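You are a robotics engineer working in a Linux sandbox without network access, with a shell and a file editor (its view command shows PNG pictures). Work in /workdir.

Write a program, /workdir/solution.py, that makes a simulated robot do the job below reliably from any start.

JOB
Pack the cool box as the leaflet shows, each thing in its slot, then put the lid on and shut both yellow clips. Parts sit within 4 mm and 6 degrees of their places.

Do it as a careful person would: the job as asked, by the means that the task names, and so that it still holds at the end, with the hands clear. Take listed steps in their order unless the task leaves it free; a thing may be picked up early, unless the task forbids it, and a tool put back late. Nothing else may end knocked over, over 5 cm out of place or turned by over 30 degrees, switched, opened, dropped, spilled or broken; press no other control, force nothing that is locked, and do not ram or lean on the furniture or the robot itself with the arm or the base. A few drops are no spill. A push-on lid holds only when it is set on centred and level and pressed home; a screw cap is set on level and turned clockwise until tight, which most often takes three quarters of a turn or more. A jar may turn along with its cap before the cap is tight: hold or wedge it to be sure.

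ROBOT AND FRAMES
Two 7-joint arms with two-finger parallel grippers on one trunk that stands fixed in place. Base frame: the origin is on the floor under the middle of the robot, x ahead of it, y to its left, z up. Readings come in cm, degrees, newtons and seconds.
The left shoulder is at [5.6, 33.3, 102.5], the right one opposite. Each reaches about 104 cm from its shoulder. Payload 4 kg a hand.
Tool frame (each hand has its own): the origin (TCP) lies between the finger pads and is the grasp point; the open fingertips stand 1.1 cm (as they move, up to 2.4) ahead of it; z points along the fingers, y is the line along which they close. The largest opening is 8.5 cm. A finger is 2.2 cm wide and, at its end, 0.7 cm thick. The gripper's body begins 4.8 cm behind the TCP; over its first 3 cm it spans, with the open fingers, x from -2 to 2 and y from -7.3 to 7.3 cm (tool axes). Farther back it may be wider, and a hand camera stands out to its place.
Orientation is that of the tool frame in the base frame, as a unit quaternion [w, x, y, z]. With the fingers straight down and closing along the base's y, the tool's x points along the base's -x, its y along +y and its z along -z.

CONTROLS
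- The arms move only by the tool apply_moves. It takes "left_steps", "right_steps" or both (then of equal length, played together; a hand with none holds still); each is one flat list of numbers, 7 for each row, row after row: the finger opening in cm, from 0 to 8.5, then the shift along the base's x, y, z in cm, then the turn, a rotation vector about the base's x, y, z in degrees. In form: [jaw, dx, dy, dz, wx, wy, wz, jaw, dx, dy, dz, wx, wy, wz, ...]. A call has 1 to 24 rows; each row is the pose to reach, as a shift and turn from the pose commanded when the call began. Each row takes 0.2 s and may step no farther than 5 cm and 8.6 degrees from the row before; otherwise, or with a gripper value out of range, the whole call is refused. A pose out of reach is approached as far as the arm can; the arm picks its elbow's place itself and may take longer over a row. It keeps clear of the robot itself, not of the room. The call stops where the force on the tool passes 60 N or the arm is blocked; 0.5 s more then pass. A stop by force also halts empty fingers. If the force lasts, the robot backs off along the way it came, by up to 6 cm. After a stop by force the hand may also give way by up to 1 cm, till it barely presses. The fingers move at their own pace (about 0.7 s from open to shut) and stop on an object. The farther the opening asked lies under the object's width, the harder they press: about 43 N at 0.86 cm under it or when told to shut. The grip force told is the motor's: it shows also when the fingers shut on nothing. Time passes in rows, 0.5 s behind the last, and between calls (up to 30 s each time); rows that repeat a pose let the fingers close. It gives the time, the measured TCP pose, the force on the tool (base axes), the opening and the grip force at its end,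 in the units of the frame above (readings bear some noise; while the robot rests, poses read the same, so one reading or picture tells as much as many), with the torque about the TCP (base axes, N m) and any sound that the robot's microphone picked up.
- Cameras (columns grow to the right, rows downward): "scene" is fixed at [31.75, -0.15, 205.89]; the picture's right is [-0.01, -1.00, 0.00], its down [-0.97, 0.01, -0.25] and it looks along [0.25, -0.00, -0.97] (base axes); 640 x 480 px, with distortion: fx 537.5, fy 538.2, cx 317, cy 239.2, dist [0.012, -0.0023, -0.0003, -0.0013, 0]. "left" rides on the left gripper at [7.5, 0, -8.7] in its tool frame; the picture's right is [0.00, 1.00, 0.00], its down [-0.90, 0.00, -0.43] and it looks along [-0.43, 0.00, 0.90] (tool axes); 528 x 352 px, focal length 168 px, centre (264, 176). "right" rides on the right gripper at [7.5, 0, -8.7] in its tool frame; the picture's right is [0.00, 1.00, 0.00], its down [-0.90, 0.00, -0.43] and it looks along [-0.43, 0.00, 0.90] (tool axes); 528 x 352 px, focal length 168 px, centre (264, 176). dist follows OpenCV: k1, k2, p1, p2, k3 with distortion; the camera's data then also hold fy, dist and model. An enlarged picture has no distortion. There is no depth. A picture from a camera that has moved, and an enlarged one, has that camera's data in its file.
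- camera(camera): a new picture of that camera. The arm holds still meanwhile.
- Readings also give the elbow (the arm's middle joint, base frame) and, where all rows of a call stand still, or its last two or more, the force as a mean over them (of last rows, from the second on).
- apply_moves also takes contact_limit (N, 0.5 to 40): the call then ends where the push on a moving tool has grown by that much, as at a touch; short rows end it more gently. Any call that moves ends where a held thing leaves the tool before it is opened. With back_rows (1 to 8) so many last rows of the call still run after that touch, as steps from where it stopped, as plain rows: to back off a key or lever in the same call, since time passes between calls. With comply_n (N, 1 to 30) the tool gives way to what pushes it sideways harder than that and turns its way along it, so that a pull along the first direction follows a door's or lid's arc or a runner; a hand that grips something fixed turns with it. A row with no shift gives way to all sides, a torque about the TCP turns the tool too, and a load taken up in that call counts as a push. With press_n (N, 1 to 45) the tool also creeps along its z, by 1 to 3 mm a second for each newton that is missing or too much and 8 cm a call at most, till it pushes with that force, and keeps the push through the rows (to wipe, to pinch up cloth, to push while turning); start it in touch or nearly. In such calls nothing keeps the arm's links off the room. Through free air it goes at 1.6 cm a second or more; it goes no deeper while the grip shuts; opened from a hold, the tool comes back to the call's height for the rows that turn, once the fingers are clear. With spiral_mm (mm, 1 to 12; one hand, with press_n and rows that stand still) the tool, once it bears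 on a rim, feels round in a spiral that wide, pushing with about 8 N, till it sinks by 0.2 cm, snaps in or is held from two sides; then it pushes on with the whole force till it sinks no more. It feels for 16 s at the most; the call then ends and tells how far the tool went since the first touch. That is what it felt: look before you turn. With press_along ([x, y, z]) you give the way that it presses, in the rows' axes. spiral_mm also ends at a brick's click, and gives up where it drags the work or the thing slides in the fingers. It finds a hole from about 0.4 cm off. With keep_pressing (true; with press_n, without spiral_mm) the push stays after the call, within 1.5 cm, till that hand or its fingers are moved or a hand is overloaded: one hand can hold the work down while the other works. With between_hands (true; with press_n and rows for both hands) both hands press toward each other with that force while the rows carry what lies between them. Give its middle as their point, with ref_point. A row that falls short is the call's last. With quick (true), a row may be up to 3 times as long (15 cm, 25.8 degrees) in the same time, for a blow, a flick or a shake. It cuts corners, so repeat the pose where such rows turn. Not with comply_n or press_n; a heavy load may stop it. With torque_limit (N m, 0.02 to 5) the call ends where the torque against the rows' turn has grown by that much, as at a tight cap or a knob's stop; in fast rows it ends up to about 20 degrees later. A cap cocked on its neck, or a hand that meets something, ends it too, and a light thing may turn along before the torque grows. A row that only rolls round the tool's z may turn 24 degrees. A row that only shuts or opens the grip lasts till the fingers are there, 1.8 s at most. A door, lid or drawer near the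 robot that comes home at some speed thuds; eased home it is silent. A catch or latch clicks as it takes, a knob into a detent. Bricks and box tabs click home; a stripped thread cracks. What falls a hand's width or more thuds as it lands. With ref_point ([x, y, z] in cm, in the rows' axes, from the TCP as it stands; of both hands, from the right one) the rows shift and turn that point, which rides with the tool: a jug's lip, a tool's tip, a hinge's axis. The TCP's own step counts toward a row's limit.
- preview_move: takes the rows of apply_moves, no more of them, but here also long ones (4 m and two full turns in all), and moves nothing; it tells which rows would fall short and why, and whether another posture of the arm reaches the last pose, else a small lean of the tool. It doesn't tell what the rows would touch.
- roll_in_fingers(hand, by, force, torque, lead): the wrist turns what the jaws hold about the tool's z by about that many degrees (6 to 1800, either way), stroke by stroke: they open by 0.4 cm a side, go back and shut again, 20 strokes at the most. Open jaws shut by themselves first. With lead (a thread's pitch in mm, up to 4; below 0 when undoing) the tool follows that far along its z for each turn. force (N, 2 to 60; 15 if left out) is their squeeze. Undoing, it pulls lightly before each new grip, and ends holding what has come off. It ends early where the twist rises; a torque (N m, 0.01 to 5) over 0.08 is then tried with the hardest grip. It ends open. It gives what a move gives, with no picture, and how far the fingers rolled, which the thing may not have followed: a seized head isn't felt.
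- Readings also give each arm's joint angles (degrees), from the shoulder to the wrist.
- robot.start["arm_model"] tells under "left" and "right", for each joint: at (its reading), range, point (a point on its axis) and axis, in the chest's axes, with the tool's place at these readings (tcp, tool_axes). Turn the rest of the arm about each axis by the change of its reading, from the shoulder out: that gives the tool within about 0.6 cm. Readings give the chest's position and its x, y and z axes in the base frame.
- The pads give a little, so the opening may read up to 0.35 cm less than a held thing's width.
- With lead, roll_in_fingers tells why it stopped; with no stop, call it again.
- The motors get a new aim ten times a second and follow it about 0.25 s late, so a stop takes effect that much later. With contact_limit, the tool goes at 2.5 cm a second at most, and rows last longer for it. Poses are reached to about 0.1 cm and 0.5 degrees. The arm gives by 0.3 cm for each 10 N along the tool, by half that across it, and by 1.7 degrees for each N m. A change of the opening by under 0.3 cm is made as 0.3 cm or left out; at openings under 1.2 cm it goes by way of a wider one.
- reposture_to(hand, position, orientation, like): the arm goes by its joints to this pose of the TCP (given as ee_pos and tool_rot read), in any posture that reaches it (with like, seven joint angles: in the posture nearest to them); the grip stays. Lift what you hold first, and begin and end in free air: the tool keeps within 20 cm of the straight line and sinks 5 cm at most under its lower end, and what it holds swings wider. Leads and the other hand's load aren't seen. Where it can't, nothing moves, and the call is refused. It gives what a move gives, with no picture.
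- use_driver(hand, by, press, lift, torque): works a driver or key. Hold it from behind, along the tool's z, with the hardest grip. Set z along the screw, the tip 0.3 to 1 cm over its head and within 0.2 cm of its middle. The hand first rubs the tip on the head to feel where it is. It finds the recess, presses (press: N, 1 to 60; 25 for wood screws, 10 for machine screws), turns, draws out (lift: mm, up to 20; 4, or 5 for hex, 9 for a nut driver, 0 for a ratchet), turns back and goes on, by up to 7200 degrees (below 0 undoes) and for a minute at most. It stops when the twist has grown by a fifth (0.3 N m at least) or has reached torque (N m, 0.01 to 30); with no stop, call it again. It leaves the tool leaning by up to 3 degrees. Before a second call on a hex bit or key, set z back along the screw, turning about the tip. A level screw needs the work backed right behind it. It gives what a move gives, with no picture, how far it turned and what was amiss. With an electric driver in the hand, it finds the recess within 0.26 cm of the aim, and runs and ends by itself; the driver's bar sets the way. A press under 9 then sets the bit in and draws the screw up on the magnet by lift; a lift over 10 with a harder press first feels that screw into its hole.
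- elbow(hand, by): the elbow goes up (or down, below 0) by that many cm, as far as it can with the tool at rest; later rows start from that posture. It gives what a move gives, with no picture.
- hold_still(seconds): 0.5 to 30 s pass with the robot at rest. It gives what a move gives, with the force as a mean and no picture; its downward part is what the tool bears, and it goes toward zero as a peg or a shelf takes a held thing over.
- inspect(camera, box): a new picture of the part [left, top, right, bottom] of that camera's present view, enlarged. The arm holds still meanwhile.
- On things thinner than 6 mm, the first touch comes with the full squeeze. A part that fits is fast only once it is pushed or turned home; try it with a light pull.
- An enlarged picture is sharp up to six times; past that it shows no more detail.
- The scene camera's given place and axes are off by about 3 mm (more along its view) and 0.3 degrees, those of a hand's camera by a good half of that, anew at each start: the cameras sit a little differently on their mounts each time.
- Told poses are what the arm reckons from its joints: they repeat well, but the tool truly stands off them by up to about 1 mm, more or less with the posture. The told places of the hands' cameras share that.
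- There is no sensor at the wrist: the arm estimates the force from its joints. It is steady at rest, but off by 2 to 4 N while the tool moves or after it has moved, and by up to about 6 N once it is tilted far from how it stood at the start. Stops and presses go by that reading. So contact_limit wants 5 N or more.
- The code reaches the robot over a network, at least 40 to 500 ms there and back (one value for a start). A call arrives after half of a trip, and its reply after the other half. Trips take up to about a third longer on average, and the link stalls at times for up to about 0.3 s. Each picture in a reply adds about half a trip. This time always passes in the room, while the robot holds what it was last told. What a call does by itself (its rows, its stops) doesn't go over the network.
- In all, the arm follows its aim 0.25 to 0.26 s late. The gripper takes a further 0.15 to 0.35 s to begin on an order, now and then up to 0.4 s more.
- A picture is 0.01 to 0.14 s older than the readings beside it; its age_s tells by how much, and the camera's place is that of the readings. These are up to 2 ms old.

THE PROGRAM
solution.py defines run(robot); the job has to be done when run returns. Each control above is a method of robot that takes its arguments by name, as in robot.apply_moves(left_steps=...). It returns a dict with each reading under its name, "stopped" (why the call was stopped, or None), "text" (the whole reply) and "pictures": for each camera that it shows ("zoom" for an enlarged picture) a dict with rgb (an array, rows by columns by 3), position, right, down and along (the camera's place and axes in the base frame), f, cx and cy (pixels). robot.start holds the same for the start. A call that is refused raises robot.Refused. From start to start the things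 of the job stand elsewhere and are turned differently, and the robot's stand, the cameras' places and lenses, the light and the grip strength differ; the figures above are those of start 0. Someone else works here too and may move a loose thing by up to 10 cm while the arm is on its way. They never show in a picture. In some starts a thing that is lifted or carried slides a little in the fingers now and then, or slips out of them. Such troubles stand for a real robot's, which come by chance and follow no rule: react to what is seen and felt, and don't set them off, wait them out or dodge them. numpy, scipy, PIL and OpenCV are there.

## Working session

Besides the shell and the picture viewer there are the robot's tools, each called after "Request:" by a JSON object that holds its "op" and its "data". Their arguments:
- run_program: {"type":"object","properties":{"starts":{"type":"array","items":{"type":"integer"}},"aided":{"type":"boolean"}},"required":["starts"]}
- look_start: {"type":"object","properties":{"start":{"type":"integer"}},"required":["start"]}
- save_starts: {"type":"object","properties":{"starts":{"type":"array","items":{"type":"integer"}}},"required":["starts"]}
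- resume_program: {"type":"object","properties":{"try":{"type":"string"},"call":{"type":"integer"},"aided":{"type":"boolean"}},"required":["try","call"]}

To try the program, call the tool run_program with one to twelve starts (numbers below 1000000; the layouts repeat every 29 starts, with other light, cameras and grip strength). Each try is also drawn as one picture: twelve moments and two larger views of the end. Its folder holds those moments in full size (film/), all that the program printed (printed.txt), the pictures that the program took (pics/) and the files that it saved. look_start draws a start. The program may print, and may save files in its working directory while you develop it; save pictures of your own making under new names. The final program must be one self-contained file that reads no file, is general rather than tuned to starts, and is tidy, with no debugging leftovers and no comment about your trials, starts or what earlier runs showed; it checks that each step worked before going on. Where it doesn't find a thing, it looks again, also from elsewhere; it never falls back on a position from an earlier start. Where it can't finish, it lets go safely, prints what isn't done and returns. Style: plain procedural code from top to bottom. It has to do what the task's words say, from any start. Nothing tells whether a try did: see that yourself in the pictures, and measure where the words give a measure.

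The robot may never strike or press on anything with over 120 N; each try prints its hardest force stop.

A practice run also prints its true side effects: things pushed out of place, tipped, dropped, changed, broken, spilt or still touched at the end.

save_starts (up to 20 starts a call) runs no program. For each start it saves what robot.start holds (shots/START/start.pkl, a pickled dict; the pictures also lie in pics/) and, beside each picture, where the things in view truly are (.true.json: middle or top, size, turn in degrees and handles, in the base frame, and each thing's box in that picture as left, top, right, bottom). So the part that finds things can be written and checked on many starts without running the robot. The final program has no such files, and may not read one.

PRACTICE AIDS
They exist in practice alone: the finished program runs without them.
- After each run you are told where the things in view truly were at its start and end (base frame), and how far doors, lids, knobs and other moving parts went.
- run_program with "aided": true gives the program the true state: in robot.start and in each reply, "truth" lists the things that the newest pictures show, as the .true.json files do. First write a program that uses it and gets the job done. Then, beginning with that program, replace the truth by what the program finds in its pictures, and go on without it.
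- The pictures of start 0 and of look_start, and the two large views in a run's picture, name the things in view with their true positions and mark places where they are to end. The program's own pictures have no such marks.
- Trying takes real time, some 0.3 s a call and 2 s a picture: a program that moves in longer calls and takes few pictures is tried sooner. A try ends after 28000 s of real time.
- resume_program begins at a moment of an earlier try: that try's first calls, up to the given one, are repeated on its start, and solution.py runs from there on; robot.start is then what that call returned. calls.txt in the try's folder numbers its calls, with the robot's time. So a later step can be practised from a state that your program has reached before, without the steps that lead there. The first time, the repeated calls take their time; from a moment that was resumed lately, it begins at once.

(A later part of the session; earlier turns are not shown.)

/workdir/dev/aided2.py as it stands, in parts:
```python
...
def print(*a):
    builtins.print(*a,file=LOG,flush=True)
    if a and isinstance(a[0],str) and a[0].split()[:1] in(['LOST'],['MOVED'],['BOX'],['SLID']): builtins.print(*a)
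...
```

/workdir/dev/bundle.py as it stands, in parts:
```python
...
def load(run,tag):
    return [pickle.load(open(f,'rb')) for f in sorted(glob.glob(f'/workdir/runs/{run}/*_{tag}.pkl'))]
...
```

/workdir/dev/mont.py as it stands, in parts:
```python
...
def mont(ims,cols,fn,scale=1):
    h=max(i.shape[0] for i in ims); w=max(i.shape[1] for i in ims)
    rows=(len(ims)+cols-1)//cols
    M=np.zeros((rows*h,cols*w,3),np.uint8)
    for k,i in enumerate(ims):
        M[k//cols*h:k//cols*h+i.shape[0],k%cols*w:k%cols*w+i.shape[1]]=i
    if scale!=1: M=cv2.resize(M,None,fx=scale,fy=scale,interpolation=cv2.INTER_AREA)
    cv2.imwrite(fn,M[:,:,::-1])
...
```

```bash
cd /workdir; cat dev/aided2.py | sed -n '1,400p' | tail -n +100; for s in 1 2; do echo == $s; head -c 3000 runs/011_start$s/log.txt; done
```

```text
    S['jaw'][h]=w
    S['r']=robot.apply_moves(**{h+'_steps':[w,0,0,0,0,0,0]*5})
def near(tr,name,c):
    l=[t for t in tr if t['name']==name]
    return min(l,key=lambda t:np.linalg.norm(np.array(t['centre'][:2])-c[:2])) if l else None
Z=np.array([0,0,1.])
def run(robot):
    init(robot); h='left'
    jump(robot,'right',[40,-45,112],tool(0,20))
    jump(robot,h,[38,52,112],tool(20,20))
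    tr=snap(robot,'scene','scene')
    box=near(tr,'cool box',np.array([70,0]))
    def pick(name): return sorted([t for t in tr if t['name']==name],key=lambda t:t['centre'][1])
    b=pick('basil pesto jar'); ice=pick('ice pack'); to=pick('tortelloni pack')
    jobs=[(b[0],(8.7,-9.2),-30,50,5.2,8,1.7,0),(pick('tomato pesto jar')[0],(8.7,-2.2),-15,45,5.2,8,1.7,0),(b[1],(8.7,4.8),-15,45,5.2,8,1.7,0),(pick('temperature logger')[0],(8.7,10.5),0,30,1.6,8.8,1.3,1.9)]
    jobs+=[(t,(-3.4,v),0,pi,2.2,11,1.7,g) for t,v,pi,g in zip(ice,(-10.9,0,10.9),(40,35,35),(0.9,0,0.7))]+[(t,(-3.4,v),0,35,5.5,11,1.7,0) for t,v in zip(to,(-5.45,5.45))]
    for k,(p,y) in enumerate([([60,28,112],0),([72,38,108],0),([66,-2,106],-10)]):
        go(robot,h,p,tool(y,35)); snap(robot,h,'survey')
    for t,(u,v),rel,pi,W,H,D,gap in jobs:
        name=t['name']; print('==',name,t['centre'])
        for it in range(3):
            c=np.array(t['centre']); hd=-25 if 'jar' in name else (t['yaw']+90+100)%180-100
            if hd>60: hd-=180
            R=tool(hd,pi); f=rotv([0,0,hd])[:,0]
            off=(H/2-D)*Z+0.35*f-tip(W)*R[:,2]
            g=c+off
            go(robot,h,[g[0],g[1],max(pose(h)[0][2],96)],R,jaw=min(8.5,W+1.6)); fine(robot,h,np.array([g[0],g[1],91]),R); say(h)
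            t2=near(snap(robot,h,'hover'),name,c)
            if t2 is None: t2=near(snap(robot,'scene','again'),name,c)
            if np.linalg.norm(np.array(t2['centre'])-c)<0.15: break
            print('MOVED',t['centre'],t2['centre'],t['yaw'],t2['yaw']); t=t2
        fine(robot,h,g,R,contact_limit=8,step=0.5); say(h)
        jaw(robot,h,W-1.2); say(h); print('grip',S['r']['left_grip_force'])
        def inhand(tag):
            o=near(snap(robot,h,tag,[132,70,396,246]),name,pose(h)[0]); p,Rt=pose(h)
            if o:
                rel_=Rt.T@(np.array(o['centre'])-p)
                if tag=='grip': T['rel']=rel_
                elif np.linalg.norm(rel_-T['rel'])>0.3: print('SLID',name,tag,(rel_-T['rel']).round(2),o['tilt'])
            print('   INHAND',tag,o and (Rt.T@(np.array(o['centre'])-p)).round(2),o and (o['yaw'],o['tilt']),S['r']['left_gripper_width'],S['r']['left_wrist_force'])
        inhand('grip')
        up=90-74
        go(robot,h,g+up*Z,R,step=2); say(h); inhand('lift')
        if S['r']['stopped'] or S['r']['left_gripper_width']<W-1.1: print('LOST',name,S['r']['stopped']); snap(robot,'scene','lost'); return
        psi=box['yaw']+90; Rb=rotv([0,0,psi]); B=lambda u,v,z: np.array(box['centre'][:2]+[0])+Rb@[u,v,z]
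        R2=tool(psi+rel,pi); off2=rotv([0,0,psi+rel-hd])@off
        e=B(min(u,2)+0.6,v if 'tort' in name else np.clip(v,-4,9),90+H/2)+off2
        go(robot,h,e,R2,step=3); say(h); snap(robot,h,'entry'); inhand('entry')
        if S['r']['stopped'] or S['r']['left_gripper_width']<W-1.1: print('LOST',name,S['r']['stopped']); snap(robot,'scene','lost'); return
        b2=near(T['t'],'cool box',c)
        if b2['centre']!=box['centre']: print('BOX MOVED',box['centre'],b2['centre']); box=b2; psi=box['yaw']+90; Rb=rotv([0,0,psi]); R2=tool(psi+rel,pi); off2=rotv([0,0,psi+rel-hd])@off
        zl=84.5 if u>0 else 81.3
        go(robot,h,B(min(u,2)+0.6,v if 'tort' in name else np.clip(v,-4,9),zl+H/2)+off2,R2,step=0.5,contact_limit=8); say(h)
        fine(robot,h,B(u+(0.15 if u<0 else -0.1),v,zl+H/2)+off2,R2,step=1); say(h); snap(robot,h,'low')
        go(robot,h,B(u,v,75.7+gap+H/2)+off2,R2,step=0.5,contact_limit=8); say(h); print('  bottom',(pose(h)[0]-off2)[2]-H/2)
        for dd in [(-.15,0),(.15,0),(0,.15),(0,-.15)]:
            if (pose(h)[0]-off2)[2]-H/2<76.3+gap: break
            print('JAM',S['r']['left_wrist_force'],S['r']['left_wrist_torque'])
            go(robot,h,B(u+dd[0],v+dd[1],(pose(h)[0]-off2)[2]+0.5)+off2,R2)
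            go(robot,h,B(u+dd[0],v+dd[1],75.7+gap+H/2)+off2,R2,step=0.5,contact_limit=8); say(h); print('  bottom',(pose(h)[0]-off2)[2]-H/2)
        inhand('down')
        jaw(robot,h,W+0.35); say(h)
        p=pose(h)[0]; go(robot,h,p+5*Z-2*R2[:,2],step=1); go(robot,h,B(0,np.clip(v,-2,9),100),step=3)
        o=near(snap(robot,h,'after'),name,B(u,v,0)); print('  PLACED',o and ((Rb.T@(np.array(o['centre'])-B(0,0,0))).round(2),o['yaw']-box['yaw'],o['tilt']), near(T['t'],'cool box',c)['centre'])
    go(robot,h,[45,35,110]); snap(robot,'scene','end')
== 1
jump right [40, -45, 112] [-10.  -7.  15. 103.  -7.  66.  27.] 0.0
   6.5 [39.98, -45.0, 111.97] [-10.6, -7.6, 14.4, 103.2, -7.3, 66.0, 27.2] [0.3, -1.0, -1.0] 8.5 None []
jump left [38, 52, 112] [-15.  -7.  17. 102.  -3.  65.  13.] 0.0
   13.4 [37.99, 52.0, 112.05] [-16.1, -6.6, 16.8, 102.1, -3.0, 64.9, 14.1] [1.1, 1.5, -2.3] 8.5 None []
== basil pesto jar [54.9, 19.3, 78.0]
   29.4 [53.73, 19.87, 90.96] [-34.8, 39.1, -58.1, 137.8, -25.3, -35.5, 51.7] [3.7, 0.5, 0.2] 6.83 None []
   34.6 [53.81, 19.81, 81.66] [-28.1, 58.6, -49.6, 139.8, -14.4, -54.1, 52.3] [2.3, -0.3, -1.0] 6.83 None []
   36.9 [53.81, 19.82, 81.66] [-27.8, 58.3, -49.5, 139.7, -14.8, -53.8, 52.4] [3.2, -0.4, 0.0] 5.08 None []
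grip 40.1
   INHAND grip [-2.02  0.02  3.28] (-104.0, 0) 5.08 [3.2, -0.4, 0.0]
   39.3 [53.69, 19.81, 97.6] [-42.1, 24.2, -62.1, 132.6, -29.2, -16.7, 49.0] [1.8, -1.2, -2.8] 5.08 None []
   INHAND lift [-2.05 -0.02  3.31] (-104.0, 0) 5.08 [1.8, -1.2, -2.8]
   42.3 [67.61, -7.48, 97.66] [30.4, 36.4, -0.2, 90.4, -61.4, 7.1, 66.8] [0.0, 0.4, -3.3] 5.08 None []
   INHAND entry [-2.04  0.09  3.27] (-118.0, 0) 5.08 [0.0, 0.4, -3.3]
   45.4 [67.53, -7.43, 92.1] [15.8, 44.1, -24.1, 92.9, -55.3, -8.1, 71.1] [1.9, -0.8, -2.9] 5.08 None []
   49.5 [72.63, -13.58, 92.18] [36.8, 49.1, 6.5, 76.2, -61.3, 8.8, 61.3] [1.9, -0.7, -1.9] 5.08 None []
   53.9 [72.8, -13.52, 83.44] [23.1, 59.1, -19.2, 76.9, -52.8, -7.8, 68.8] [2.5, 0.6, -1.6] 5.08 None []
  bottom 75.80316904404867
   INHAND down [-1.98 -0.02  3.31] (-118.0, 0) 5.08 [2.5, 0.6, -1.6]
   55.7 [72.78, -13.53, 83.33] [22.9, 59.3, -19.5, 76.9, -52.5, -8.0, 68.7] [2.9, 0.8, -0.2] 5.53 None []
  PLACED (array([ 8.74, -9.15, 79.8 ]), -19.0, 0) [66.6, -3.9, 81.0]
== tomato pesto jar [53.2, 30.3, 78.0]
   66.0 [52.27, 30.74, 91.0] [-31.3, 22.4, -20.7, 135.2, -122.5, 22.6, 158.0] [1.1, -0.9, -0.4] 6.83 None []
   71.2 [52.17, 30.81, 81.78] [-3.7, 40.0, 15.6, 140.3, -132.6, 51.7, 170.0] [3.2, 0.1, -0.6] 6.83 None []
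   73.4 [52.15, 30.77, 81.78] [-3.2, 40.0, 15.6, 140.6, -133.6, 51.8, 170.1] [2.3, 1.1, -0.2] 5.11 None []
grip 40.0
   INHAND grip [-1.88  0.01  3.48] (-98.0, 0) 5.11 [2.3, 1.1, -0.2]
   75.8 [52.17, 30.73, 97.84] [-6.4, 9.7, 9.9, 131.0, -86.7, 29.1, 116.8] [3.2, 2.0, -2.2] 5.11 None []
   INHAND lift [-1.94 -0.04  3.5 ] (-98.0, 0) 5.11 [3.2, 2.0, -2.2]
   79.2 [67.83, -6.07, 97.7] [18.2, 40.3, -30.1, 84.5, -112.2, -28.1, 116.0] [4.0, 0.5, -5.4] 5.11 None []
   INHAND entry [-1.91 -0.    3.45] (-97.0, 1) 5.11 [4.0, 0.5, -5.4]
   82.9 [67.81, -5.83, 92.4] [22.4, 42.7, -21.4, 89.1, -99.6, -19.9, 100.5] [2.4, -1.2, -2.2] 5.11 None []
   86.6 [73.8, -6.91, 92.27] [18.3, 50.5, -28.8, 75.3, -108.8, -26.5, 117.8] [-0.7, 0.5, -4.4] 5.11 None []
   91.0 [73.85, -7.01, 83.59] [25.1, 55.6, -14.6, 78.4, -93.2, -15.1, 95.0] [1.5, 0.6, -2.5] 5.11 None []
  bottom 75.81940190506434
   INHAND down [-1.85  0.    3.51] (-97.0, 1) 5.11 [1.5, 0.6, -2.5]
   93.1 [73.86, -7.04, 83.49] [25.3, 55.6, -14.2, 78.5, -92.5, -14.9, 94.1] [2== 2
jump right [40, -45, 112] [-10.  -8.  15. 103.  -7.  66.  27.] 0.0
   6.5 [40.02, -45.0, 112.03] [-5.7, -7.8, 18.2, 103.1, -6.0, 65.9, 25.6] [-0.4, -2.5, 0.5] 8.53 None []
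jump left [38, 52, 112] [-15.  -7.  17. 102.  -3.  65.  14.] 0.0
   13.8 [37.99, 52.03, 111.98] [-14.2, -6.8, 18.2, 102.4, -2.4, 64.6, 13.3] [-0.1, 2.0, -0.9] 8.53 None []
== basil pesto jar [52.8, 21.8, 78.0]
   28.0 [51.65, 22.28, 90.92] [-42.9, 40.6, -63.6, 141.3, -26.2, -36.0, 56.3] [-0.2, 0.6, -0.5] 6.84 None []
   33.9 [51.74, 22.35, 81.62] [-35.7, 62.5, -53.9, 143.8, -14.1, -56.7, 58.8] [-0.9, -1.8, -0.3] 6.81 None []
   36.0 [51.73, 22.34, 81.62] [-35.7, 62.4, -53.9, 143.8, -14.2, -56.7, 58.8] [-0.7, -1.1, -0.4] 5.15 None []
grip 40.8
   INHAND grip [-1.95 -0.02  3.31] (-92.0, 0) 5.15 [-0.7, -1.1, -0.4]
   38.6 [51.56, 22.3, 97.65] [-54.2, 25.9, -71.6, 136.2, -31.0, -17.2, 54.7] [-1.0, -0.9, -3.8] 5.15 None []
   INHAND lift [-1.87 -0.06  3.3 ] (-92.0, 0) 5.15 [-1.0, -0.9, -3.8]
   41.5 [66.82, -4.43, 97.58] [11.4, 39.8, -37.0, 94.2, -84.6, -26.0, 92.6] [-1.8, 0.7, -3.5] 5.15 None []
   INHAND entry [-1.89 -0.01  3.31] (-93.0, 0) 5.15 [-1.8, 0.7, -3.5]
   44.4 [66.83, -4.48, 92.13] [12.1, 45.3, -36.3, 97.4, -65.9, -28.4, 75.3] [-0.4, 0.6, -2.6] 5.15 None []
   48.7 [73.12, -9.12, 92.09] [16.8, 52.2, -33.8, 79.4, -85.5, -26.1, 98.0] [-1.3, -0.1, -2.3] 5.15 None []
   52.9 [73.23, -9.31, 83.45] [17.5, 60.6, -32.6, 81.2, -62.6, -27.3, 77.1] [-2.3, 2.0, -0.6] 5.15 None []
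  bottom 75.81316904404868
   INHAND down [-1.98 -0.07  3.32] (-93.0, 0) 5.15 [-2.3, 2.0, -0.6]
   54.9 [73.23, -9.31, 83.44] [17.5, 60.6, -32.6, 81.2, -62.5, -27.3, 77.0] [-1.3, 2.4, 0.4] 5.59 None []
  PLACED (array([ 8.78, -9.23, 79.8 ]), -7.0, 0) [65.0, -1.2, 81.0]
== tomato pesto jar [54.4, 29.0, 78.0]
   62.8 [53.39, 29.52, 91.0] [-61.5, 49.3, -76.6, 133.3, -56.5, -27.2, 98.9] [-0.3, 1.4, -0.1] 6.81 None []
   67.2 [53.39, 29.48, 81.76] [-55.9, 69.1, -69.9, 136.6, -37.1, -43.7, 93.6] [-0.8, 0.6, 1.7] 6.81 None []
   69.2 [53.41, 29.5, 81.78] [-55.9, 68.5, -69.9, 136.3, -37.9, -43.0, 93.7] [0.1, 0.9, 1.6] 5.07 None []
grip 41.0
   INHAND grip [-1.81 -0.02  3.53] (-80.0, 0) 5.07 [0.1, 0.9, 1.6]
   71.7 [53.31, 29.46, 97.78] [-59.1, 20.4, -58.8, 128.1, -73.0, 5.6, 104.4] [-2.4, -0.4, -5.0] 5.07 None []
   INHAND lift [-1.77 -0.07  3.57] (-81.0, 1) 5.07 [-2.4, -0.4, -5.0]
   74.9 [66.7, -3.0, 97.69] [9.4, 47.1, -54.2, 86.8, -89.8, -53.1, 93.5] [-0.5, 1.0, -2.5] 5.04 None []
SLID tomato pesto jar entry [-0.49  0.01  0.37] 3
   INHAND entry [-2.31 -0.01  3.9 ] (-67.0, 3) 5.04 [-0.5, 1.0, -2.5]
   77.8 [66.65, -3.06, 92.28] [11.1, 50.7, -50.1, 90.3, -82.5, -50.6, 84.9] [-2.2, 0.4, -3.1] 5.04 None []
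   81.3 [72.61, -2.6, 92.36] [9.8, 55.0, -49.9, 80.3, -85.0, -48.3, 94.9] [-1.1, -0.2, -3.5] 5.04 None []
STOP stopped in row 18 (left hand): the force on the tool changed by as much as was asked; the commanded pose now lies on the row's line, as far along as the tool got
   85.7 [72.76, -2.51, 84.32] [11.2, 61.
```

```bash
cd /workdir; for s in 1 2 3 5; do echo == $s; grep -A12 "== temperature" runs/011_start$s/log.txt | cut -c1-220; done; ls runs/011_start8 | head -100 | tr '\n' ' '; python3 -c "
import json
d=json.load(open('shots/0/pics/000_scene.true.json')) 
print(json.dumps(d)[:3000])"
```

```text
== 1
== temperature logger [62.4, 45.8, 78.4]
   136.1 [65.18, 21.18, 99.97] [-32.2, 88.6, -128.9, 91.1, -85.9, -90.9, 175.4] [2.1, 1.5, 0.9] 3.25 None ['left hand out of reach, approached as far as the arm can: row 1 (row 1: joint 7 at its end (1 is at the shoulder
   140.0 [65.03, 21.47, 99.7] [-32.7, 88.9, -128.8, 91.3, -86.3, -90.8, 175.4] [-0.6, -0.6, -0.7] 3.25 None ['left hand out of reach, approached as far as the arm can: row 1 (row 1: joint 7 at its end (1 is at the should
   142.2 [65.02, 21.46, 99.71] [-32.7, 88.9, -128.8, 91.3, -86.3, -90.8, 175.4] [-0.5, -0.5, -0.7] 0.49 None []
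grip 0.1
   INHAND grip [-29.87 -12.03   4.11] (-179.0, 0) 0.49 [-0.5, -0.5, -0.7]
   143.0 [65.02, 21.46, 99.71] [-32.7, 88.9, -128.8, 91.3, -86.3, -90.8, 175.4] [-0.5, -0.6, -0.7] 0.49 None ['left hand out of reach, approached as far as the arm can: row 1 (row 1: joint 7 at its end (1 is at the shoul
   INHAND lift [-29.87 -12.03   4.11] (-179.0, 0) 0.49 [-0.5, -0.6, -0.7]
LOST temperature logger None
== 2
== temperature logger [60.5, 43.1, 78.4]
   136.5 [62.85, 22.17, 99.99] [-36.2, 86.9, -126.7, 95.1, -89.8, -88.6, 175.0] [-0.8, 0.1, -0.4] 3.2 None ['left hand out of reach, approached as far as the arm can: row 1 (row 1: joint 7 at its end (1 is at the shoulde
   140.8 [62.77, 22.33, 99.81] [-34.0, 89.9, -131.2, 95.3, -86.9, -93.4, 175.5] [-0.1, 0.1, 0.8] 3.2 None ['left hand out of reach, approached as far as the arm can: row 1 (row 1: joint 7 at its end (1 is at the shoulder
   143.1 [62.77, 22.33, 99.81] [-34.0, 89.9, -131.2, 95.3, -86.9, -93.4, 175.5] [0.0, 0.2, 0.7] 0.44 None []
grip 0.1
   INHAND grip [-27.85  -9.11   6.05] (166.0, 0) 0.44 [0.0, 0.2, 0.7]
   143.9 [62.77, 22.33, 99.81] [-34.0, 89.9, -131.2, 95.3, -86.9, -93.4, 175.5] [-0.1, 0.2, 0.7] 0.44 None ['left hand out of reach, approached as far as the arm can: row 1 (row 1: joint 7 at its end (1 is at the shoulde
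   INHAND lift [-27.85  -9.11   6.05] (166.0, 0) 0.44 [-0.1, 0.2, 0.7]
LOST temperature logger None
== 3
== temperature logger [63.4, 41.7, 78.4]
   146.8 [65.08, 23.91, 99.82] [-34.5, 88.2, -128.9, 91.2, -86.3, -92.3, 175.6] [2.1, 2.3, 0.7] 3.24 None ['left hand out of reach, approached as far as the arm can: row 1 (row 1: joint 7 at its end (1 is at the shoulder
   150.7 [65.05, 24.1, 99.65] [-35.0, 88.1, -128.4, 91.5, -86.6, -91.8, 175.7] [2.1, 1.7, 1.1] 3.24 None ['left hand out of reach, approached as far as the arm can: row 1 (row 1: joint 7 at its end (1 is at the shoulder)
   152.7 [65.05, 24.1, 99.65] [-35.0, 88.1, -128.4, 91.5, -86.6, -91.8, 175.7] [2.1, 1.6, 1.0] 0.32 None []
grip 0.0
   INHAND grip [-24.76  -8.83   8.54] (177.0, 0) 0.32 [2.1, 1.6, 1.0]
   153.5 [65.05, 24.1, 99.65] [-35.0, 88.1, -128.4, 91.5, -86.6, -91.8, 175.7] [2.1, 2.0, 1.3] 0.32 None ['left hand out of reach, approached as far as the arm can: row 1 (row 1: joint 7 at its end (1 is at the shoulder)
   INHAND lift [-24.76  -8.83   8.54] (177.0, 0) 0.32 [2.1, 2.0, 1.3]
LOST temperature logger None
== 5
== temperature logger [69.3, 37.9, 78.4]
   147.9 [69.89, 17.83, 99.92] [-28.4, 83.6, -120.0, 82.6, -86.7, -82.6, 175.6] [-0.3, -0.3, 0.0] 3.2 None ['left hand out of reach, approached as far as the arm can: row 1 (row 1: joint 7 at its end (1 is at the shoulde
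   153.3 [69.55, 18.79, 98.98] [-30.6, 83.3, -117.7, 84.6, -87.8, -80.3, 174.9] [0.6, -0.2, 0.1] 3.2 None ['left hand out of reach, approached as far as the arm can: row 1 (row 1: joint 7 at its end (1 is at the shoulder
   155.7 [69.55, 18.78, 98.99] [-30.4, 83.1, -117.5, 84.0, -88.2, -80.7, 175.1] [1.0, -0.5, 0.5] 0.4 None []
grip 0.0
   INHAND grip [-24.57 -11.21   7.77] (179.0, 0) 0.4 [1.0, -0.5, 0.5]
   157.1 [69.55, 18.78, 98.99] [-30.4, 83.1, -117.5, 84.0, -88.2, -80.7, 175.1] [1.0, -0.5, 0.5] 0.4 None ['left hand out of reach, approached as far as the arm can: row 1 (row 1: joint 7 at its end (1 is at the shoulder
   INHAND lift [-24.57 -11.21   7.77] (179.0, 0) 0.4 [1.0, -0.5, 0.5]
LOST temperature logger None
001_scene.pkl 002_survey.pkl 003_survey.pkl 004_survey.pkl 005_hover.pkl 006_grip.pkl 007_lift.pkl 008_entry.pkl 009_entry.pkl 010_low.pkl 011_down.pkl 012_after.pkl 013_hover.pkl 014_grip.pkl 015_lift.pkl 016_entry.pkl 017_entry.pkl 018_low.pkl 019_down.pkl 020_after.pkl 021_hover.pkl 022_grip.pkl 023_lift.pkl 024_entry.pkl 025_entry.pkl 026_low.pkl 027_down.pkl 028_after.pkl 029_hover.pkl 030_grip.pkl 031_lift.pkl 032_entry.pkl 033_entry.pkl 034_low.pkl 035_down.pkl 036_after.pkl 037_hover.pkl 038_grip.pkl 039_lift.pkl 040_entry.pkl 041_entry.pkl 042_low.pkl 043_down.pkl 044_after.pkl 045_hover.pkl 046_grip.pkl 047_lift.pkl 048_entry.pkl 049_entry.pkl 050_low.pkl 051_down.pkl 052_after.pkl 053_hover.pkl 054_grip.pkl 055_lift.pkl 056_entry.pkl 057_entry.pkl 058_low.pkl 059_down.pkl 060_after.pkl 061_hover.pkl 062_grip.pkl 063_lift.pkl 064_entry.pkl 065_entry.pkl 066_low.pkl 067_down.pkl 068_after.pkl 069_hover.pkl 070_grip.pkl 071_lift.pkl 072_entry.pkl 073_entry.pkl 074_low.pkl 075_down.pkl 076_after.pkl 077_end.pkl calls.txt film film.png log.txt pics printed.txt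 solution.py {"time_s": 0.0, "things": [{"name": "cool box", "centre": [70.1, -5.1, 81.0], "size": [32.2, 26.4, 14.0], "yaw": -100.0, "tilt": 0, "foot_top_z": [74.0, 88.0], "box": [262, 144, 407, 280]}, {"name": "ice pack", "centre": [83.6, 20.7, 79.5], "size": [2.2, 16.0, 11.0], "yaw": -106.0, "tilt": 0, "foot_top_z": [74.0, 85.0], "box": [214, 128, 246, 203]}, {"name": "ice pack", "centre": [67.5, 47.8, 79.5], "size": [2.2, 16.0, 11.0], "yaw": -87.0, "tilt": 0, "foot_top_z": [74.0, 85.0], "box": [103, 192, 130, 267]}, {"name": "ice pack", "centre": [63.7, 29.0, 79.5], "size": [2.2, 16.0, 11.0], "yaw": -5.0, "tilt": 0, "foot_top_z": [74.0, 85.0], "box": [155, 232, 230, 255]}, {"name": "tortelloni pack", "centre": [75.3, 28.6, 79.5], "size": [11.0, 16.0, 5.5], "yaw": -92.0, "tilt": 90, "foot_top_z": [74.0, 85.0], "box": [179, 160, 215, 235]}, {"name": "tortelloni pack", "centre": [78.1, 37.2, 79.5], "size": [11.0, 16.0, 5.5], "yaw": -93.0, "tilt": 90, "foot_top_z": [74.0, 85.0], "box": [142, 149, 182, 225]}, {"name": "basil pesto jar", "centre": [57.1, 19.6, 78.0], "size": [5.2, 5.2, 8.0], "yaw": -84.0, "tilt": 0, "foot_top_z": [74.0, 82.0], "box": [221, 258, 247, 285]}, {"name": "tomato pesto jar", "centre": [55.5, 29.6, 78.0], "size": [5.2, 5.2, 8.0], "yaw": -109.0, "tilt": 0, "foot_top_z": [74.0, 82.0], "box": [178, 264, 206, 291]}, {"name": "basil pesto jar", "centre": [54.2, 41.4, 78.0], "size": [5.2, 5.2, 8.0], "yaw": -63.0, "tilt": 0, "foot_top_z": [74.0, 82.0], "box": [126, 272, 157, 298]}, {"name": "temperature logger", "centre": [60.5, 42.1, 78.4], "size": [1.6, 4.0, 8.8], "yaw": -165.0, "tilt": 0, "foot_top_z": [74.0, 82.8], "box": [126, 250, 154, 267]}, {"name": "cool box lid", "centre": [70.0, -41.5, 77.2], "size": [30.2, 26.4, 6.4], "yaw": 0.0, "tilt": 0, "foot_top_z":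 [74.0, 80.4], "box": [422, 160, 538, 277]}, {"name": "cool box right clip", "centre": [67.0, -23.0, 84.6], "handles": [[66.8, -24.4, 83.7]], "moves": "turns", "axis": [0.99, -0.17, 0.0], "pivot": [67.5, -20.5, 85.6], "now": 115.0, "shut_open": [0.0, 115.0], "box": [399, 205, 424, 235]}]}
```

View /workdir/start0/pics/000_scene.png

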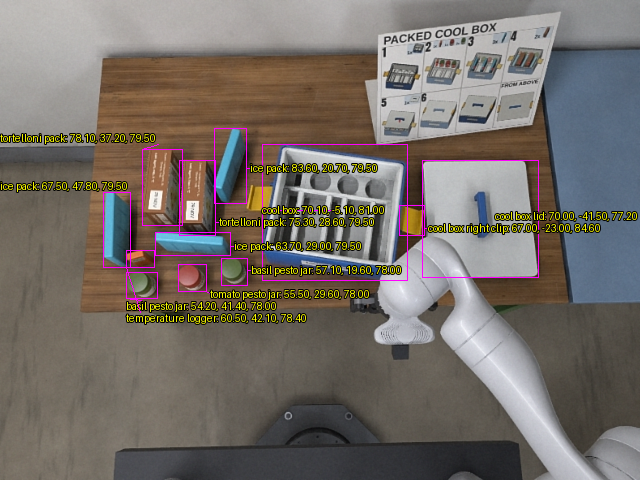

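```bash
cd /workdir; cat dev/mont.py dev/geo.py; python3 - <<'E'
import sys; sys.path.insert(0,'dev')
import pickle,glob
from mont import mont
fs=sorted(glob.glob('runs/011_start8/*.pkl'))
def im(i):
    d=pickle.load(open(fs[i-1],'rb')); return d['rgb']
d=pickle.load(open(fs[4],'rb')); print(d.keys())
mont([im(i) for i in (2,3,4,5,6,8,9,10,12)],3,'dev/m1.png')
mont([im(i) for i in (29,30,33,37,38,40,41,42,44)],3,'dev/m2.png')
E
```

```text
import pickle,sys,numpy as np,cv2
def mont(ims,cols,fn,scale=1):
    h=max(i.shape[0] for i in ims); w=max(i.shape[1] for i in ims)
    rows=(len(ims)+cols-1)//cols
    M=np.zeros((rows*h,cols*w,3),np.uint8)
    for k,i in enumerate(ims):
        M[k//cols*h:k//cols*h+i.shape[0],k%cols*w:k%cols*w+i.shape[1]]=i
    if scale!=1: M=cv2.resize(M,None,fx=scale,fy=scale,interpolation=cv2.INTER_AREA)
    cv2.imwrite(fn,M[:,:,::-1])
if __name__=='__main__':
    ims=[]
    for s in range(2,14):
        d=pickle.load(open(f'shots/{s}/start.pkl','rb'))
        im=d['pictures']['scene']['rgb'].copy()
        cv2.putText(im,str(s),(5,25),0,0.8,(255,255,0),2)
        ims.append(im)
    mont(ims[:6],3,'dev/m1.png'); mont(ims[6:],3,'dev/m2.png')
import numpy as np, cv2, pickle, sys
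sys.path.insert(0,'/workdir/dev')
from kin import rotv
from mont import mont
def proj(p,P):
    d=np.asarray(P,float)-p['position']; z=d@p['along']
    x=d@p['right']/z; y=d@p['down']/z
    if 'dist' in p:
        k1,k2,p1,p2,k3=p['dist']; r=x*x+y*y; g=1+k1*r+k2*r*r+k3*r**3
        x,y=x*g+2*p1*x*y+p2*(r+2*x*x), y*g+p1*(r+2*y*y)+2*p2*x*y
    return np.stack([p['cx']-.5+p['f']*x,p['cy']-.5+p.get('fy',p['f'])*y],-1)
def ray(p,uv):
    d=p['along']+p['right']*(uv[0]+.5-p['cx'])/p['f']+p['down']*(uv[1]+.5-p['cy'])/p['f']
    return d/np.linalg.norm(d)
def tri(obs):
    A=np.zeros((3,3)); b=np.zeros(3)
    for p,uv in obs:
        d=ray(p,uv); M=np.eye(3)-np.outer(d,d); A+=M; b+=M@p['position']
    X=np.linalg.solve(A,b)
    return X,[round(float(np.linalg.norm(proj(p,X)-uv)),1) for p,uv in obs]
def rect(p,c,yaw,z,ur,vr,s=30,grid=True):
    u,v=np.meshgrid(np.arange(ur[1],ur[0],-1/s),np.arange(vr[1],vr[0],-1/s),indexing='ij')
    P=np.stack([u,v,np.full_like(u,z)],-1)@rotv([0,0,yaw]).T+[c[0],c[1],0]
    m=proj(p,P).astype(np.float32)
    im=cv2.remap(p['rgb'],m[...,0],m[...,1],cv2.INTER_CUBIC)
    if grid:
        for k in range(int(np.ceil(ur[0])),int(ur[1])+1):
            y=int(round((ur[1]-k)*s)); cv2.line(im,(0,y),(8,y),(255,0,0),1); cv2.putText(im,str(k),(10,y+4),0,0.35,(255,255,0),1)
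        for k in range(int(np.ceil(vr[0])),int(vr[1])+1):
            x=int(round((vr[1]-k)*s)); cv2.line(im,(x,0),(x,8),(255,0,0),1); cv2.putText(im,str(k),(x-6,20),0,0.35,(255,255,0),1)
            for j in range(int(np.ceil(ur[0])),int(ur[1])+1):
                y=int(round((ur[1]-j)*s))
                if y<im.shape[0] and x<im.shape[1]: im[y,x]=(255,0,0)
    return im
def L(run,n): return pickle.load(open(f'/workdir/runs/{run}/{n}.pkl','rb'))
dict_keys(['position', 'right', 'down', 'along', 'f', 'cx', 'cy', 'age_s', 'rgb', 'truth', 'tool', 'jaw'])
```

View /workdir/dev/m1.png

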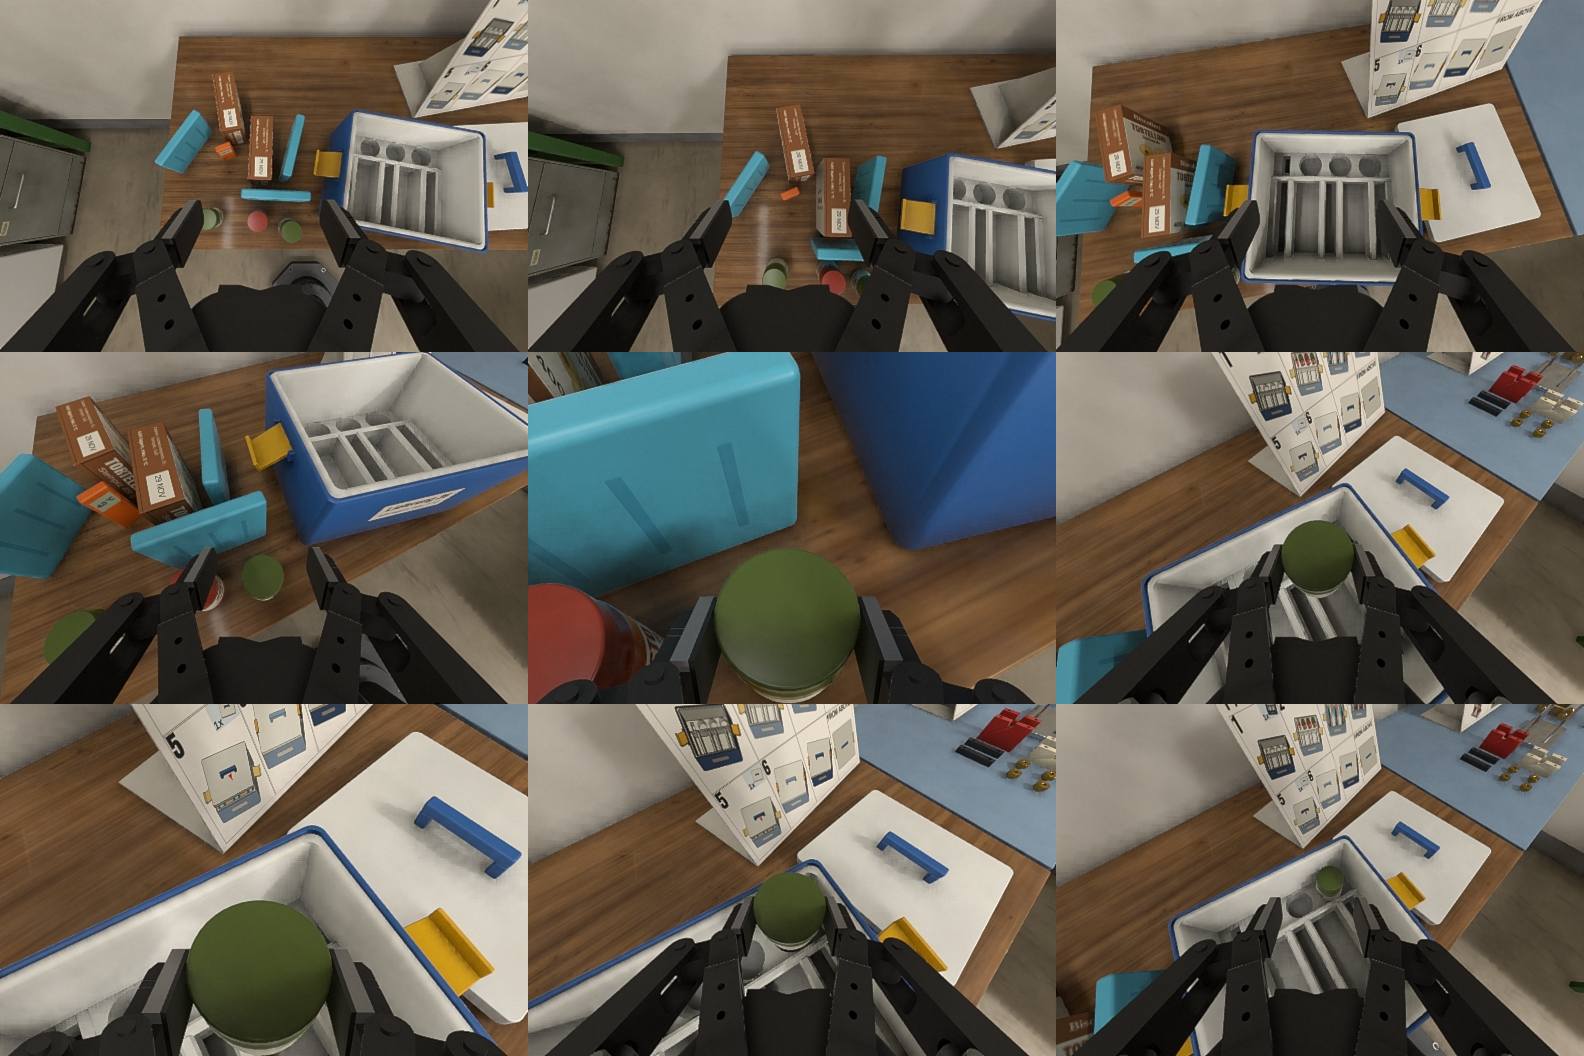

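View /workdir/dev/m2.png

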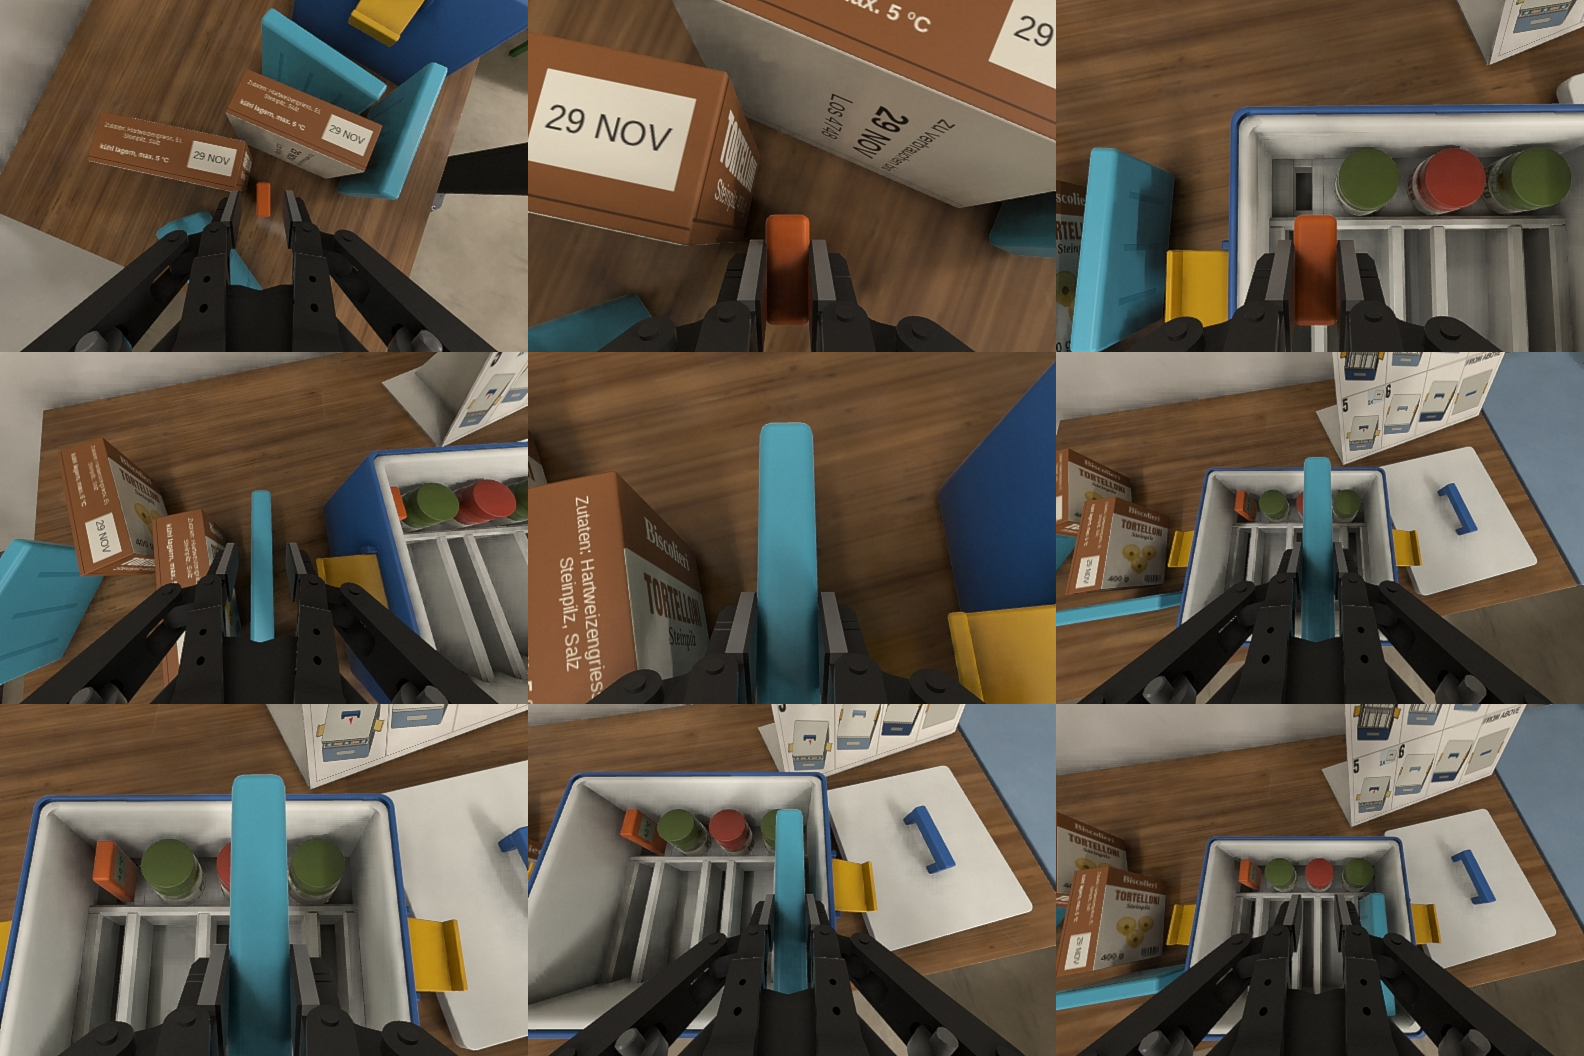

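```bash
cd /workdir; wc -l runs/011_start8/calls.txt; sed -n '178,250p' runs/011_start8/calls.txt | cut -c1-130; grep -A22 "== tortelloni" runs/011_start8/log.txt | cut -c1-200; ls runs/005_start0; sed -n 75,100p dev/aided2.py
```

```text
246 runs/011_start8/calls.txt
178 273.5 s apply_moves
179 275.8 s apply_moves
180 275.9 s inspect
181 277.8 s apply_moves
182 279.8 s apply_moves
183 281.1 s apply_moves
184 281.2 s camera
185 283.3 s apply_moves
186 284.6 s apply_moves
187 285.4 s apply_moves
188 286.4 s apply_moves
189 286.5 s camera
190 289.8 s apply_moves
191 290.6 s apply_moves
192 291.5 s apply_moves
193 294.2 s apply_moves
194 294.3 s inspect
195 296.6 s apply_moves
196 296.8 s inspect
197 300.3 s apply_moves
198 300.4 s camera
199 300.6 s inspect
200 304.9 s apply_moves
201 305.8 s apply_moves
202 306.6 s apply_moves
203 307.4 s apply_moves
204 307.6 s camera
205 309.1 s apply_moves
206 309.9 s apply_moves
207 313.1 s apply_moves
208 313.9 s apply_moves
209 315.2 s apply_moves
210 316.2 s apply_moves
211 317.6 s apply_moves
212 318.4 s apply_moves
213 320.0 s apply_moves
214 320.1 s inspect
215 322.0 s apply_moves
216 324.0 s apply_moves
217 325.4 s apply_moves
218 325.6 s camera
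219 329.5 s apply_moves
220 331.5 s apply_moves
221 332.3 s apply_moves
222 333.2 s apply_moves
223 333.3 s camera
224 336.6 s apply_moves
225 337.4 s apply_moves
226 338.3 s apply_moves
227 340.5 s apply_moves
228 340.6 s inspect
229 343.0 s apply_moves
230 343.1 s inspect
231 346.6 s apply_moves
232 346.7 s camera
233 346.9 s inspect
234 351.4 s apply_moves
235 352.2 s apply_moves
236 352.4 s camera
237 354.0 s apply_moves
238 354.9 s apply_moves
239 357.7 s apply_moves
240 357.8 s inspect
241 360.8 s apply_moves
242 362.8 s apply_moves
243 364.0 s apply_moves
244 364.2 s camera
245 367.2 s apply_moves
246 367.4 s camera
== tortelloni pack [74.5, 28.6, 79.5]
   286.4 [73.72, 28.44, 91.02] [20.1, 38.8, 25.6, 91.8, -42.9, 21.4, 33.5] [-1.1, 0.1, -2.5] 7.12 None []
   291.5 [73.7, 28.57, 84.93] [13.1, 43.3, 14.5, 94.5, -46.6, 11.2, 39.8] [0.1, -1.1, -1.7] 7.12 None []
   294.2 [73.64, 28.62, 85.02] [13.2, 43.2, 14.7, 94.6, -46.5, 11.3, 39.7] [-0.2, -1.1, 0.3] 4.72 None []
grip 22.0
   INHAND grip [-2.38 -0.03  5.07] (-88.0, 90) 4.72 [-0.2, -1.1, 0.3]
   296.6 [73.68, 28.59, 100.83] [25.9, 33.2, 36.2, 84.0, -34.9, 36.6, 24.1] [-1.1, -0.8, -7.1] 4.72 None []
   INHAND lift [-2.4  -0.07  5.06] (-137.0, 90) 4.72 [-1.1, -0.8, -7.1]
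   300.3 [62.51, -9.25, 100.95] [70.8, 43.5, 51.6, 72.6, -24.4, 44.5, -14.5] [-2.2, -0.7, -5.8] 4.72 None []
SLID tortelloni pack entry [-0.29  0.17  0.32] 90
   INHAND entry [-2.67  0.13  5.39] (24.0, 90) 4.72 [-2.2, -0.7, -5.8]
   304.9 [62.3, -9.41, 92.24] [69.0, 47.6, 45.5, 80.8, -27.7, 31.6, -12.4] [-1.4, -0.7, -5.9] 4.72 None []
   307.4 [62.0, -9.34, 92.33] [69.9, 47.7, 46.4, 81.0, -27.3, 31.9, -13.4] [-1.3, -1.5, -6.3] 4.72 None []
STOP stopped in row 4 (left hand): the force on the tool changed by as much as was asked; the commanded pose now lies on the row's line, as far along as the tool got
   309.1 [61.95, -9.29, 91.67] [69.7, 48.0, 45.8, 81.5, -27.4, 30.9, -13.3] [-3.7, -0.1, -5.1] 4.72 stopped in row 4 (left hand): the force on the tool changed by as much as was asked; the commanded p
  bottom 80.71472010345033
JAM [-3.7, -0.1, -5.1] [-0.1, -0.1, 0.03]
STOP stopped in row 11 (left hand): the force on the tool changed by as much as was asked; the commanded pose now lies on the row's line, as far along as the tool got
   313.1 [61.72, -9.31, 87.27] [68.6, 50.7, 42.6, 84.4, -28.8, 24.7, -13.0] [-1.8, 0.2, -5.0] 4.72 stopped in row 11 (left hand): the force on the tool changed by as much as was asked; the commanded p
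  bottom 76.31472010345033
JAM [-1.8, 0.2, -5.0] [-0.16, -0.16, 0.27]
STOP stopped in row 3 (left hand): the force on the tool changed by as much as was asked; the commanded pose now lies on the row's line, as far along as the tool got
   315.2 [61.85, -9.29, 87.36] [68.1, 50.7, 42.4, 83.7, -28.6, 25.7, -13.0] [-2.9, 0.3, -4.9] 4.72 stopped in row 3 (left hand): the force on the tool changed by as much as was asked; the commanded po
--
== tortelloni pack [86.7, 37.2, 79.5]
   333.2 [85.83, 37.11, 91.03] [14.0, 55.1, 35.5, 61.0, -37.9, 37.8, 13.1] [-1.3, -1.1, -1.8] 7.09 None []
   338.3 [85.83, 37.07, 84.95] [12.8, 58.7, 31.6, 64.1, -39.6, 30.4, 15.7] [-1.3, -0.6, -1.9] 7.09 None []
   340.5 [85.83, 37.03, 85.14] [13.2, 58.7, 32.0, 64.2, -39.5, 30.3, 15.1] [-2.8, -1.1, 1.0] 4.72 None []
grip 24.9
   INHAND grip [-2.43  0.01  5.18] (-70.0, 90) 4.72 [-2.8, -1.1, 1.0]
   343.0 [85.93, 37.13, 100.69] [13.3, 51.2, 39.3, 50.4, -34.1, 51.9, 7.9] [-0.2, -0.3, -5.5] 4.68 None []
   INHAND lift [-2.44 -0.01  5.11] (-171.0, 90) 4.68 [-0.2, -0.3, -5.5]
   346.6 [64.48, 1.37, 101.03] [61.7, 34.9, 45.5, 84.6, -22.7, 36.2, -4.2] [-2.0, -0.4, -6.3] 4.68 None []
   INHAND entry [-2.48  0.02  5.14] (52.0, 90) 4.68 [-2.0, -0.4, -6.3]
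   351.4 [64.48, 1.27, 92.23] [57.5, 39.7, 37.6, 92.2, -27.0, 22.4, -0.7] [-0.9, -0.3, -5.4] 4.68 None []
   352.2 [64.05, 1.41, 92.27] [57.9, 39.2, 37.7, 93.1, -26.9, 22.0, -0.7] [-1.0, -0.6, -4.9] 4.68 None []
STOP stopped in row 5 (left hand): the force on the tool changed by as much as was asked; the commanded pose now lies on the row's line, as far along as the tool got
   354.0 [63.99, 1.5, 91.26] [57.0, 39.7, 36.2, 94.0, -27.3, 20.1, -0.2] [-2.5, -0.2, -4.7] 4.68 stopped in row 5 (left hand): the force on the tool changed by as much as was asked; the commanded pose
  bottom 80.30472010345034
JAM [-2.5, -0.2, -4.7] [-0.17, -0.21, 0.27]
   357.7 [63.81, 1.45, 86.91] [54.1, 42.8, 31.2, 96.3, -28.9, 13.8, 1.1] [-2.3, -0.2, -0.1] 4.68 None []
  bottom 75.95472010345033
   INHAND down [-2.49 -0.04  5.11] (67.0, 90) 4.68 [-2.3, -0.2, -0.1]
   360.8 [63.8, 1.45, 86.91] [54.1, 42.8, 31.3, 96.3, -28.9, 13.8, 1.1] [-1.4, -0.6, -1.1] 5.84 None []
  PLACED (array([-3.4 ,  5.45, 81.3 ]), 198.0, 90) [67.0, -4.7, 81.0]
calls.txt
film
film.png
h0.pkl
h0.png
h1.pkl
h1.png
h10.pkl
h10.png
h11.pkl
h11.png
h2.pkl
h2.png
h3.pkl
h3.png
h4.pkl
h4.png
h5.pkl
h5.png
h6.pkl
h6.png
h7.pkl
h7.png
h8.pkl
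h8.png
h9.pkl
h9.png
pics
printed.txt
solution.py
z0.pkl
z0.png
z1.pkl
z1.png
z10.pkl
z10.png
z11.pkl
z11.png
z2.pkl
z2.png
z3.pkl
z3.png
z4.pkl
z4.png
z5.pkl
z5.png
z6.pkl
z6.png
z7.pkl
z7.png
z8.pkl
z8.png
z9.pkl
z9.png
    p,R=pose(h); c=R.T@(np.array(P)-p)-[7.5,0,-8.7]
    x,y,z=c[1],c@[-.903,0,-.429],c@[-.429,0,.903]
    return 264+168.2*x/z,176+168.2*y/z
def zoomat(robot,h,name,P,w):
    u,v=pix(h,P); hh=w*2/3
    u=np.clip(u,w/2,528-w/2); v=np.clip(v,hh/2,352-hh/2)
    shot(robot,h,name,[int(u-w/2),int(v-hh/2),int(u+w/2),int(v+hh/2)])
T={}
N=[0]
def truth(r):
    T['t']=r['truth'] if isinstance(r['truth'],list) else r['truth']['things']
    return T['t']
def tip(w): return np.sqrt(5.75**2-(3.7-(8.54-w)/2)**2)-3.3
def snap(robot,h,tag,box=None):
    r=robot.camera(camera=h) if box is None else robot.inspect(camera=h,box=box)
    p=r['pictures'][h if box is None else 'zoom']; p['truth']=truth(r); p['tool']={k:pose(k) for k in('left','right')}; p['jaw']=S['r']['left_gripper_width']
    N[0]+=1; pickle.dump(p,open(f'{N[0]:03d}_{tag}.pkl','wb'))
    return p['truth']
def fine(robot,h,p,R,**kw):
    r=go(robot,h,p,R,**kw)
    for _ in range(2):
        if r['stopped'] or np.linalg.norm(pose(h)[0]-p)<0.05: break
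        r=go(robot,h,p,R)
    return r
def jaw(robot,h,w):
    S['jaw'][h]=w
```

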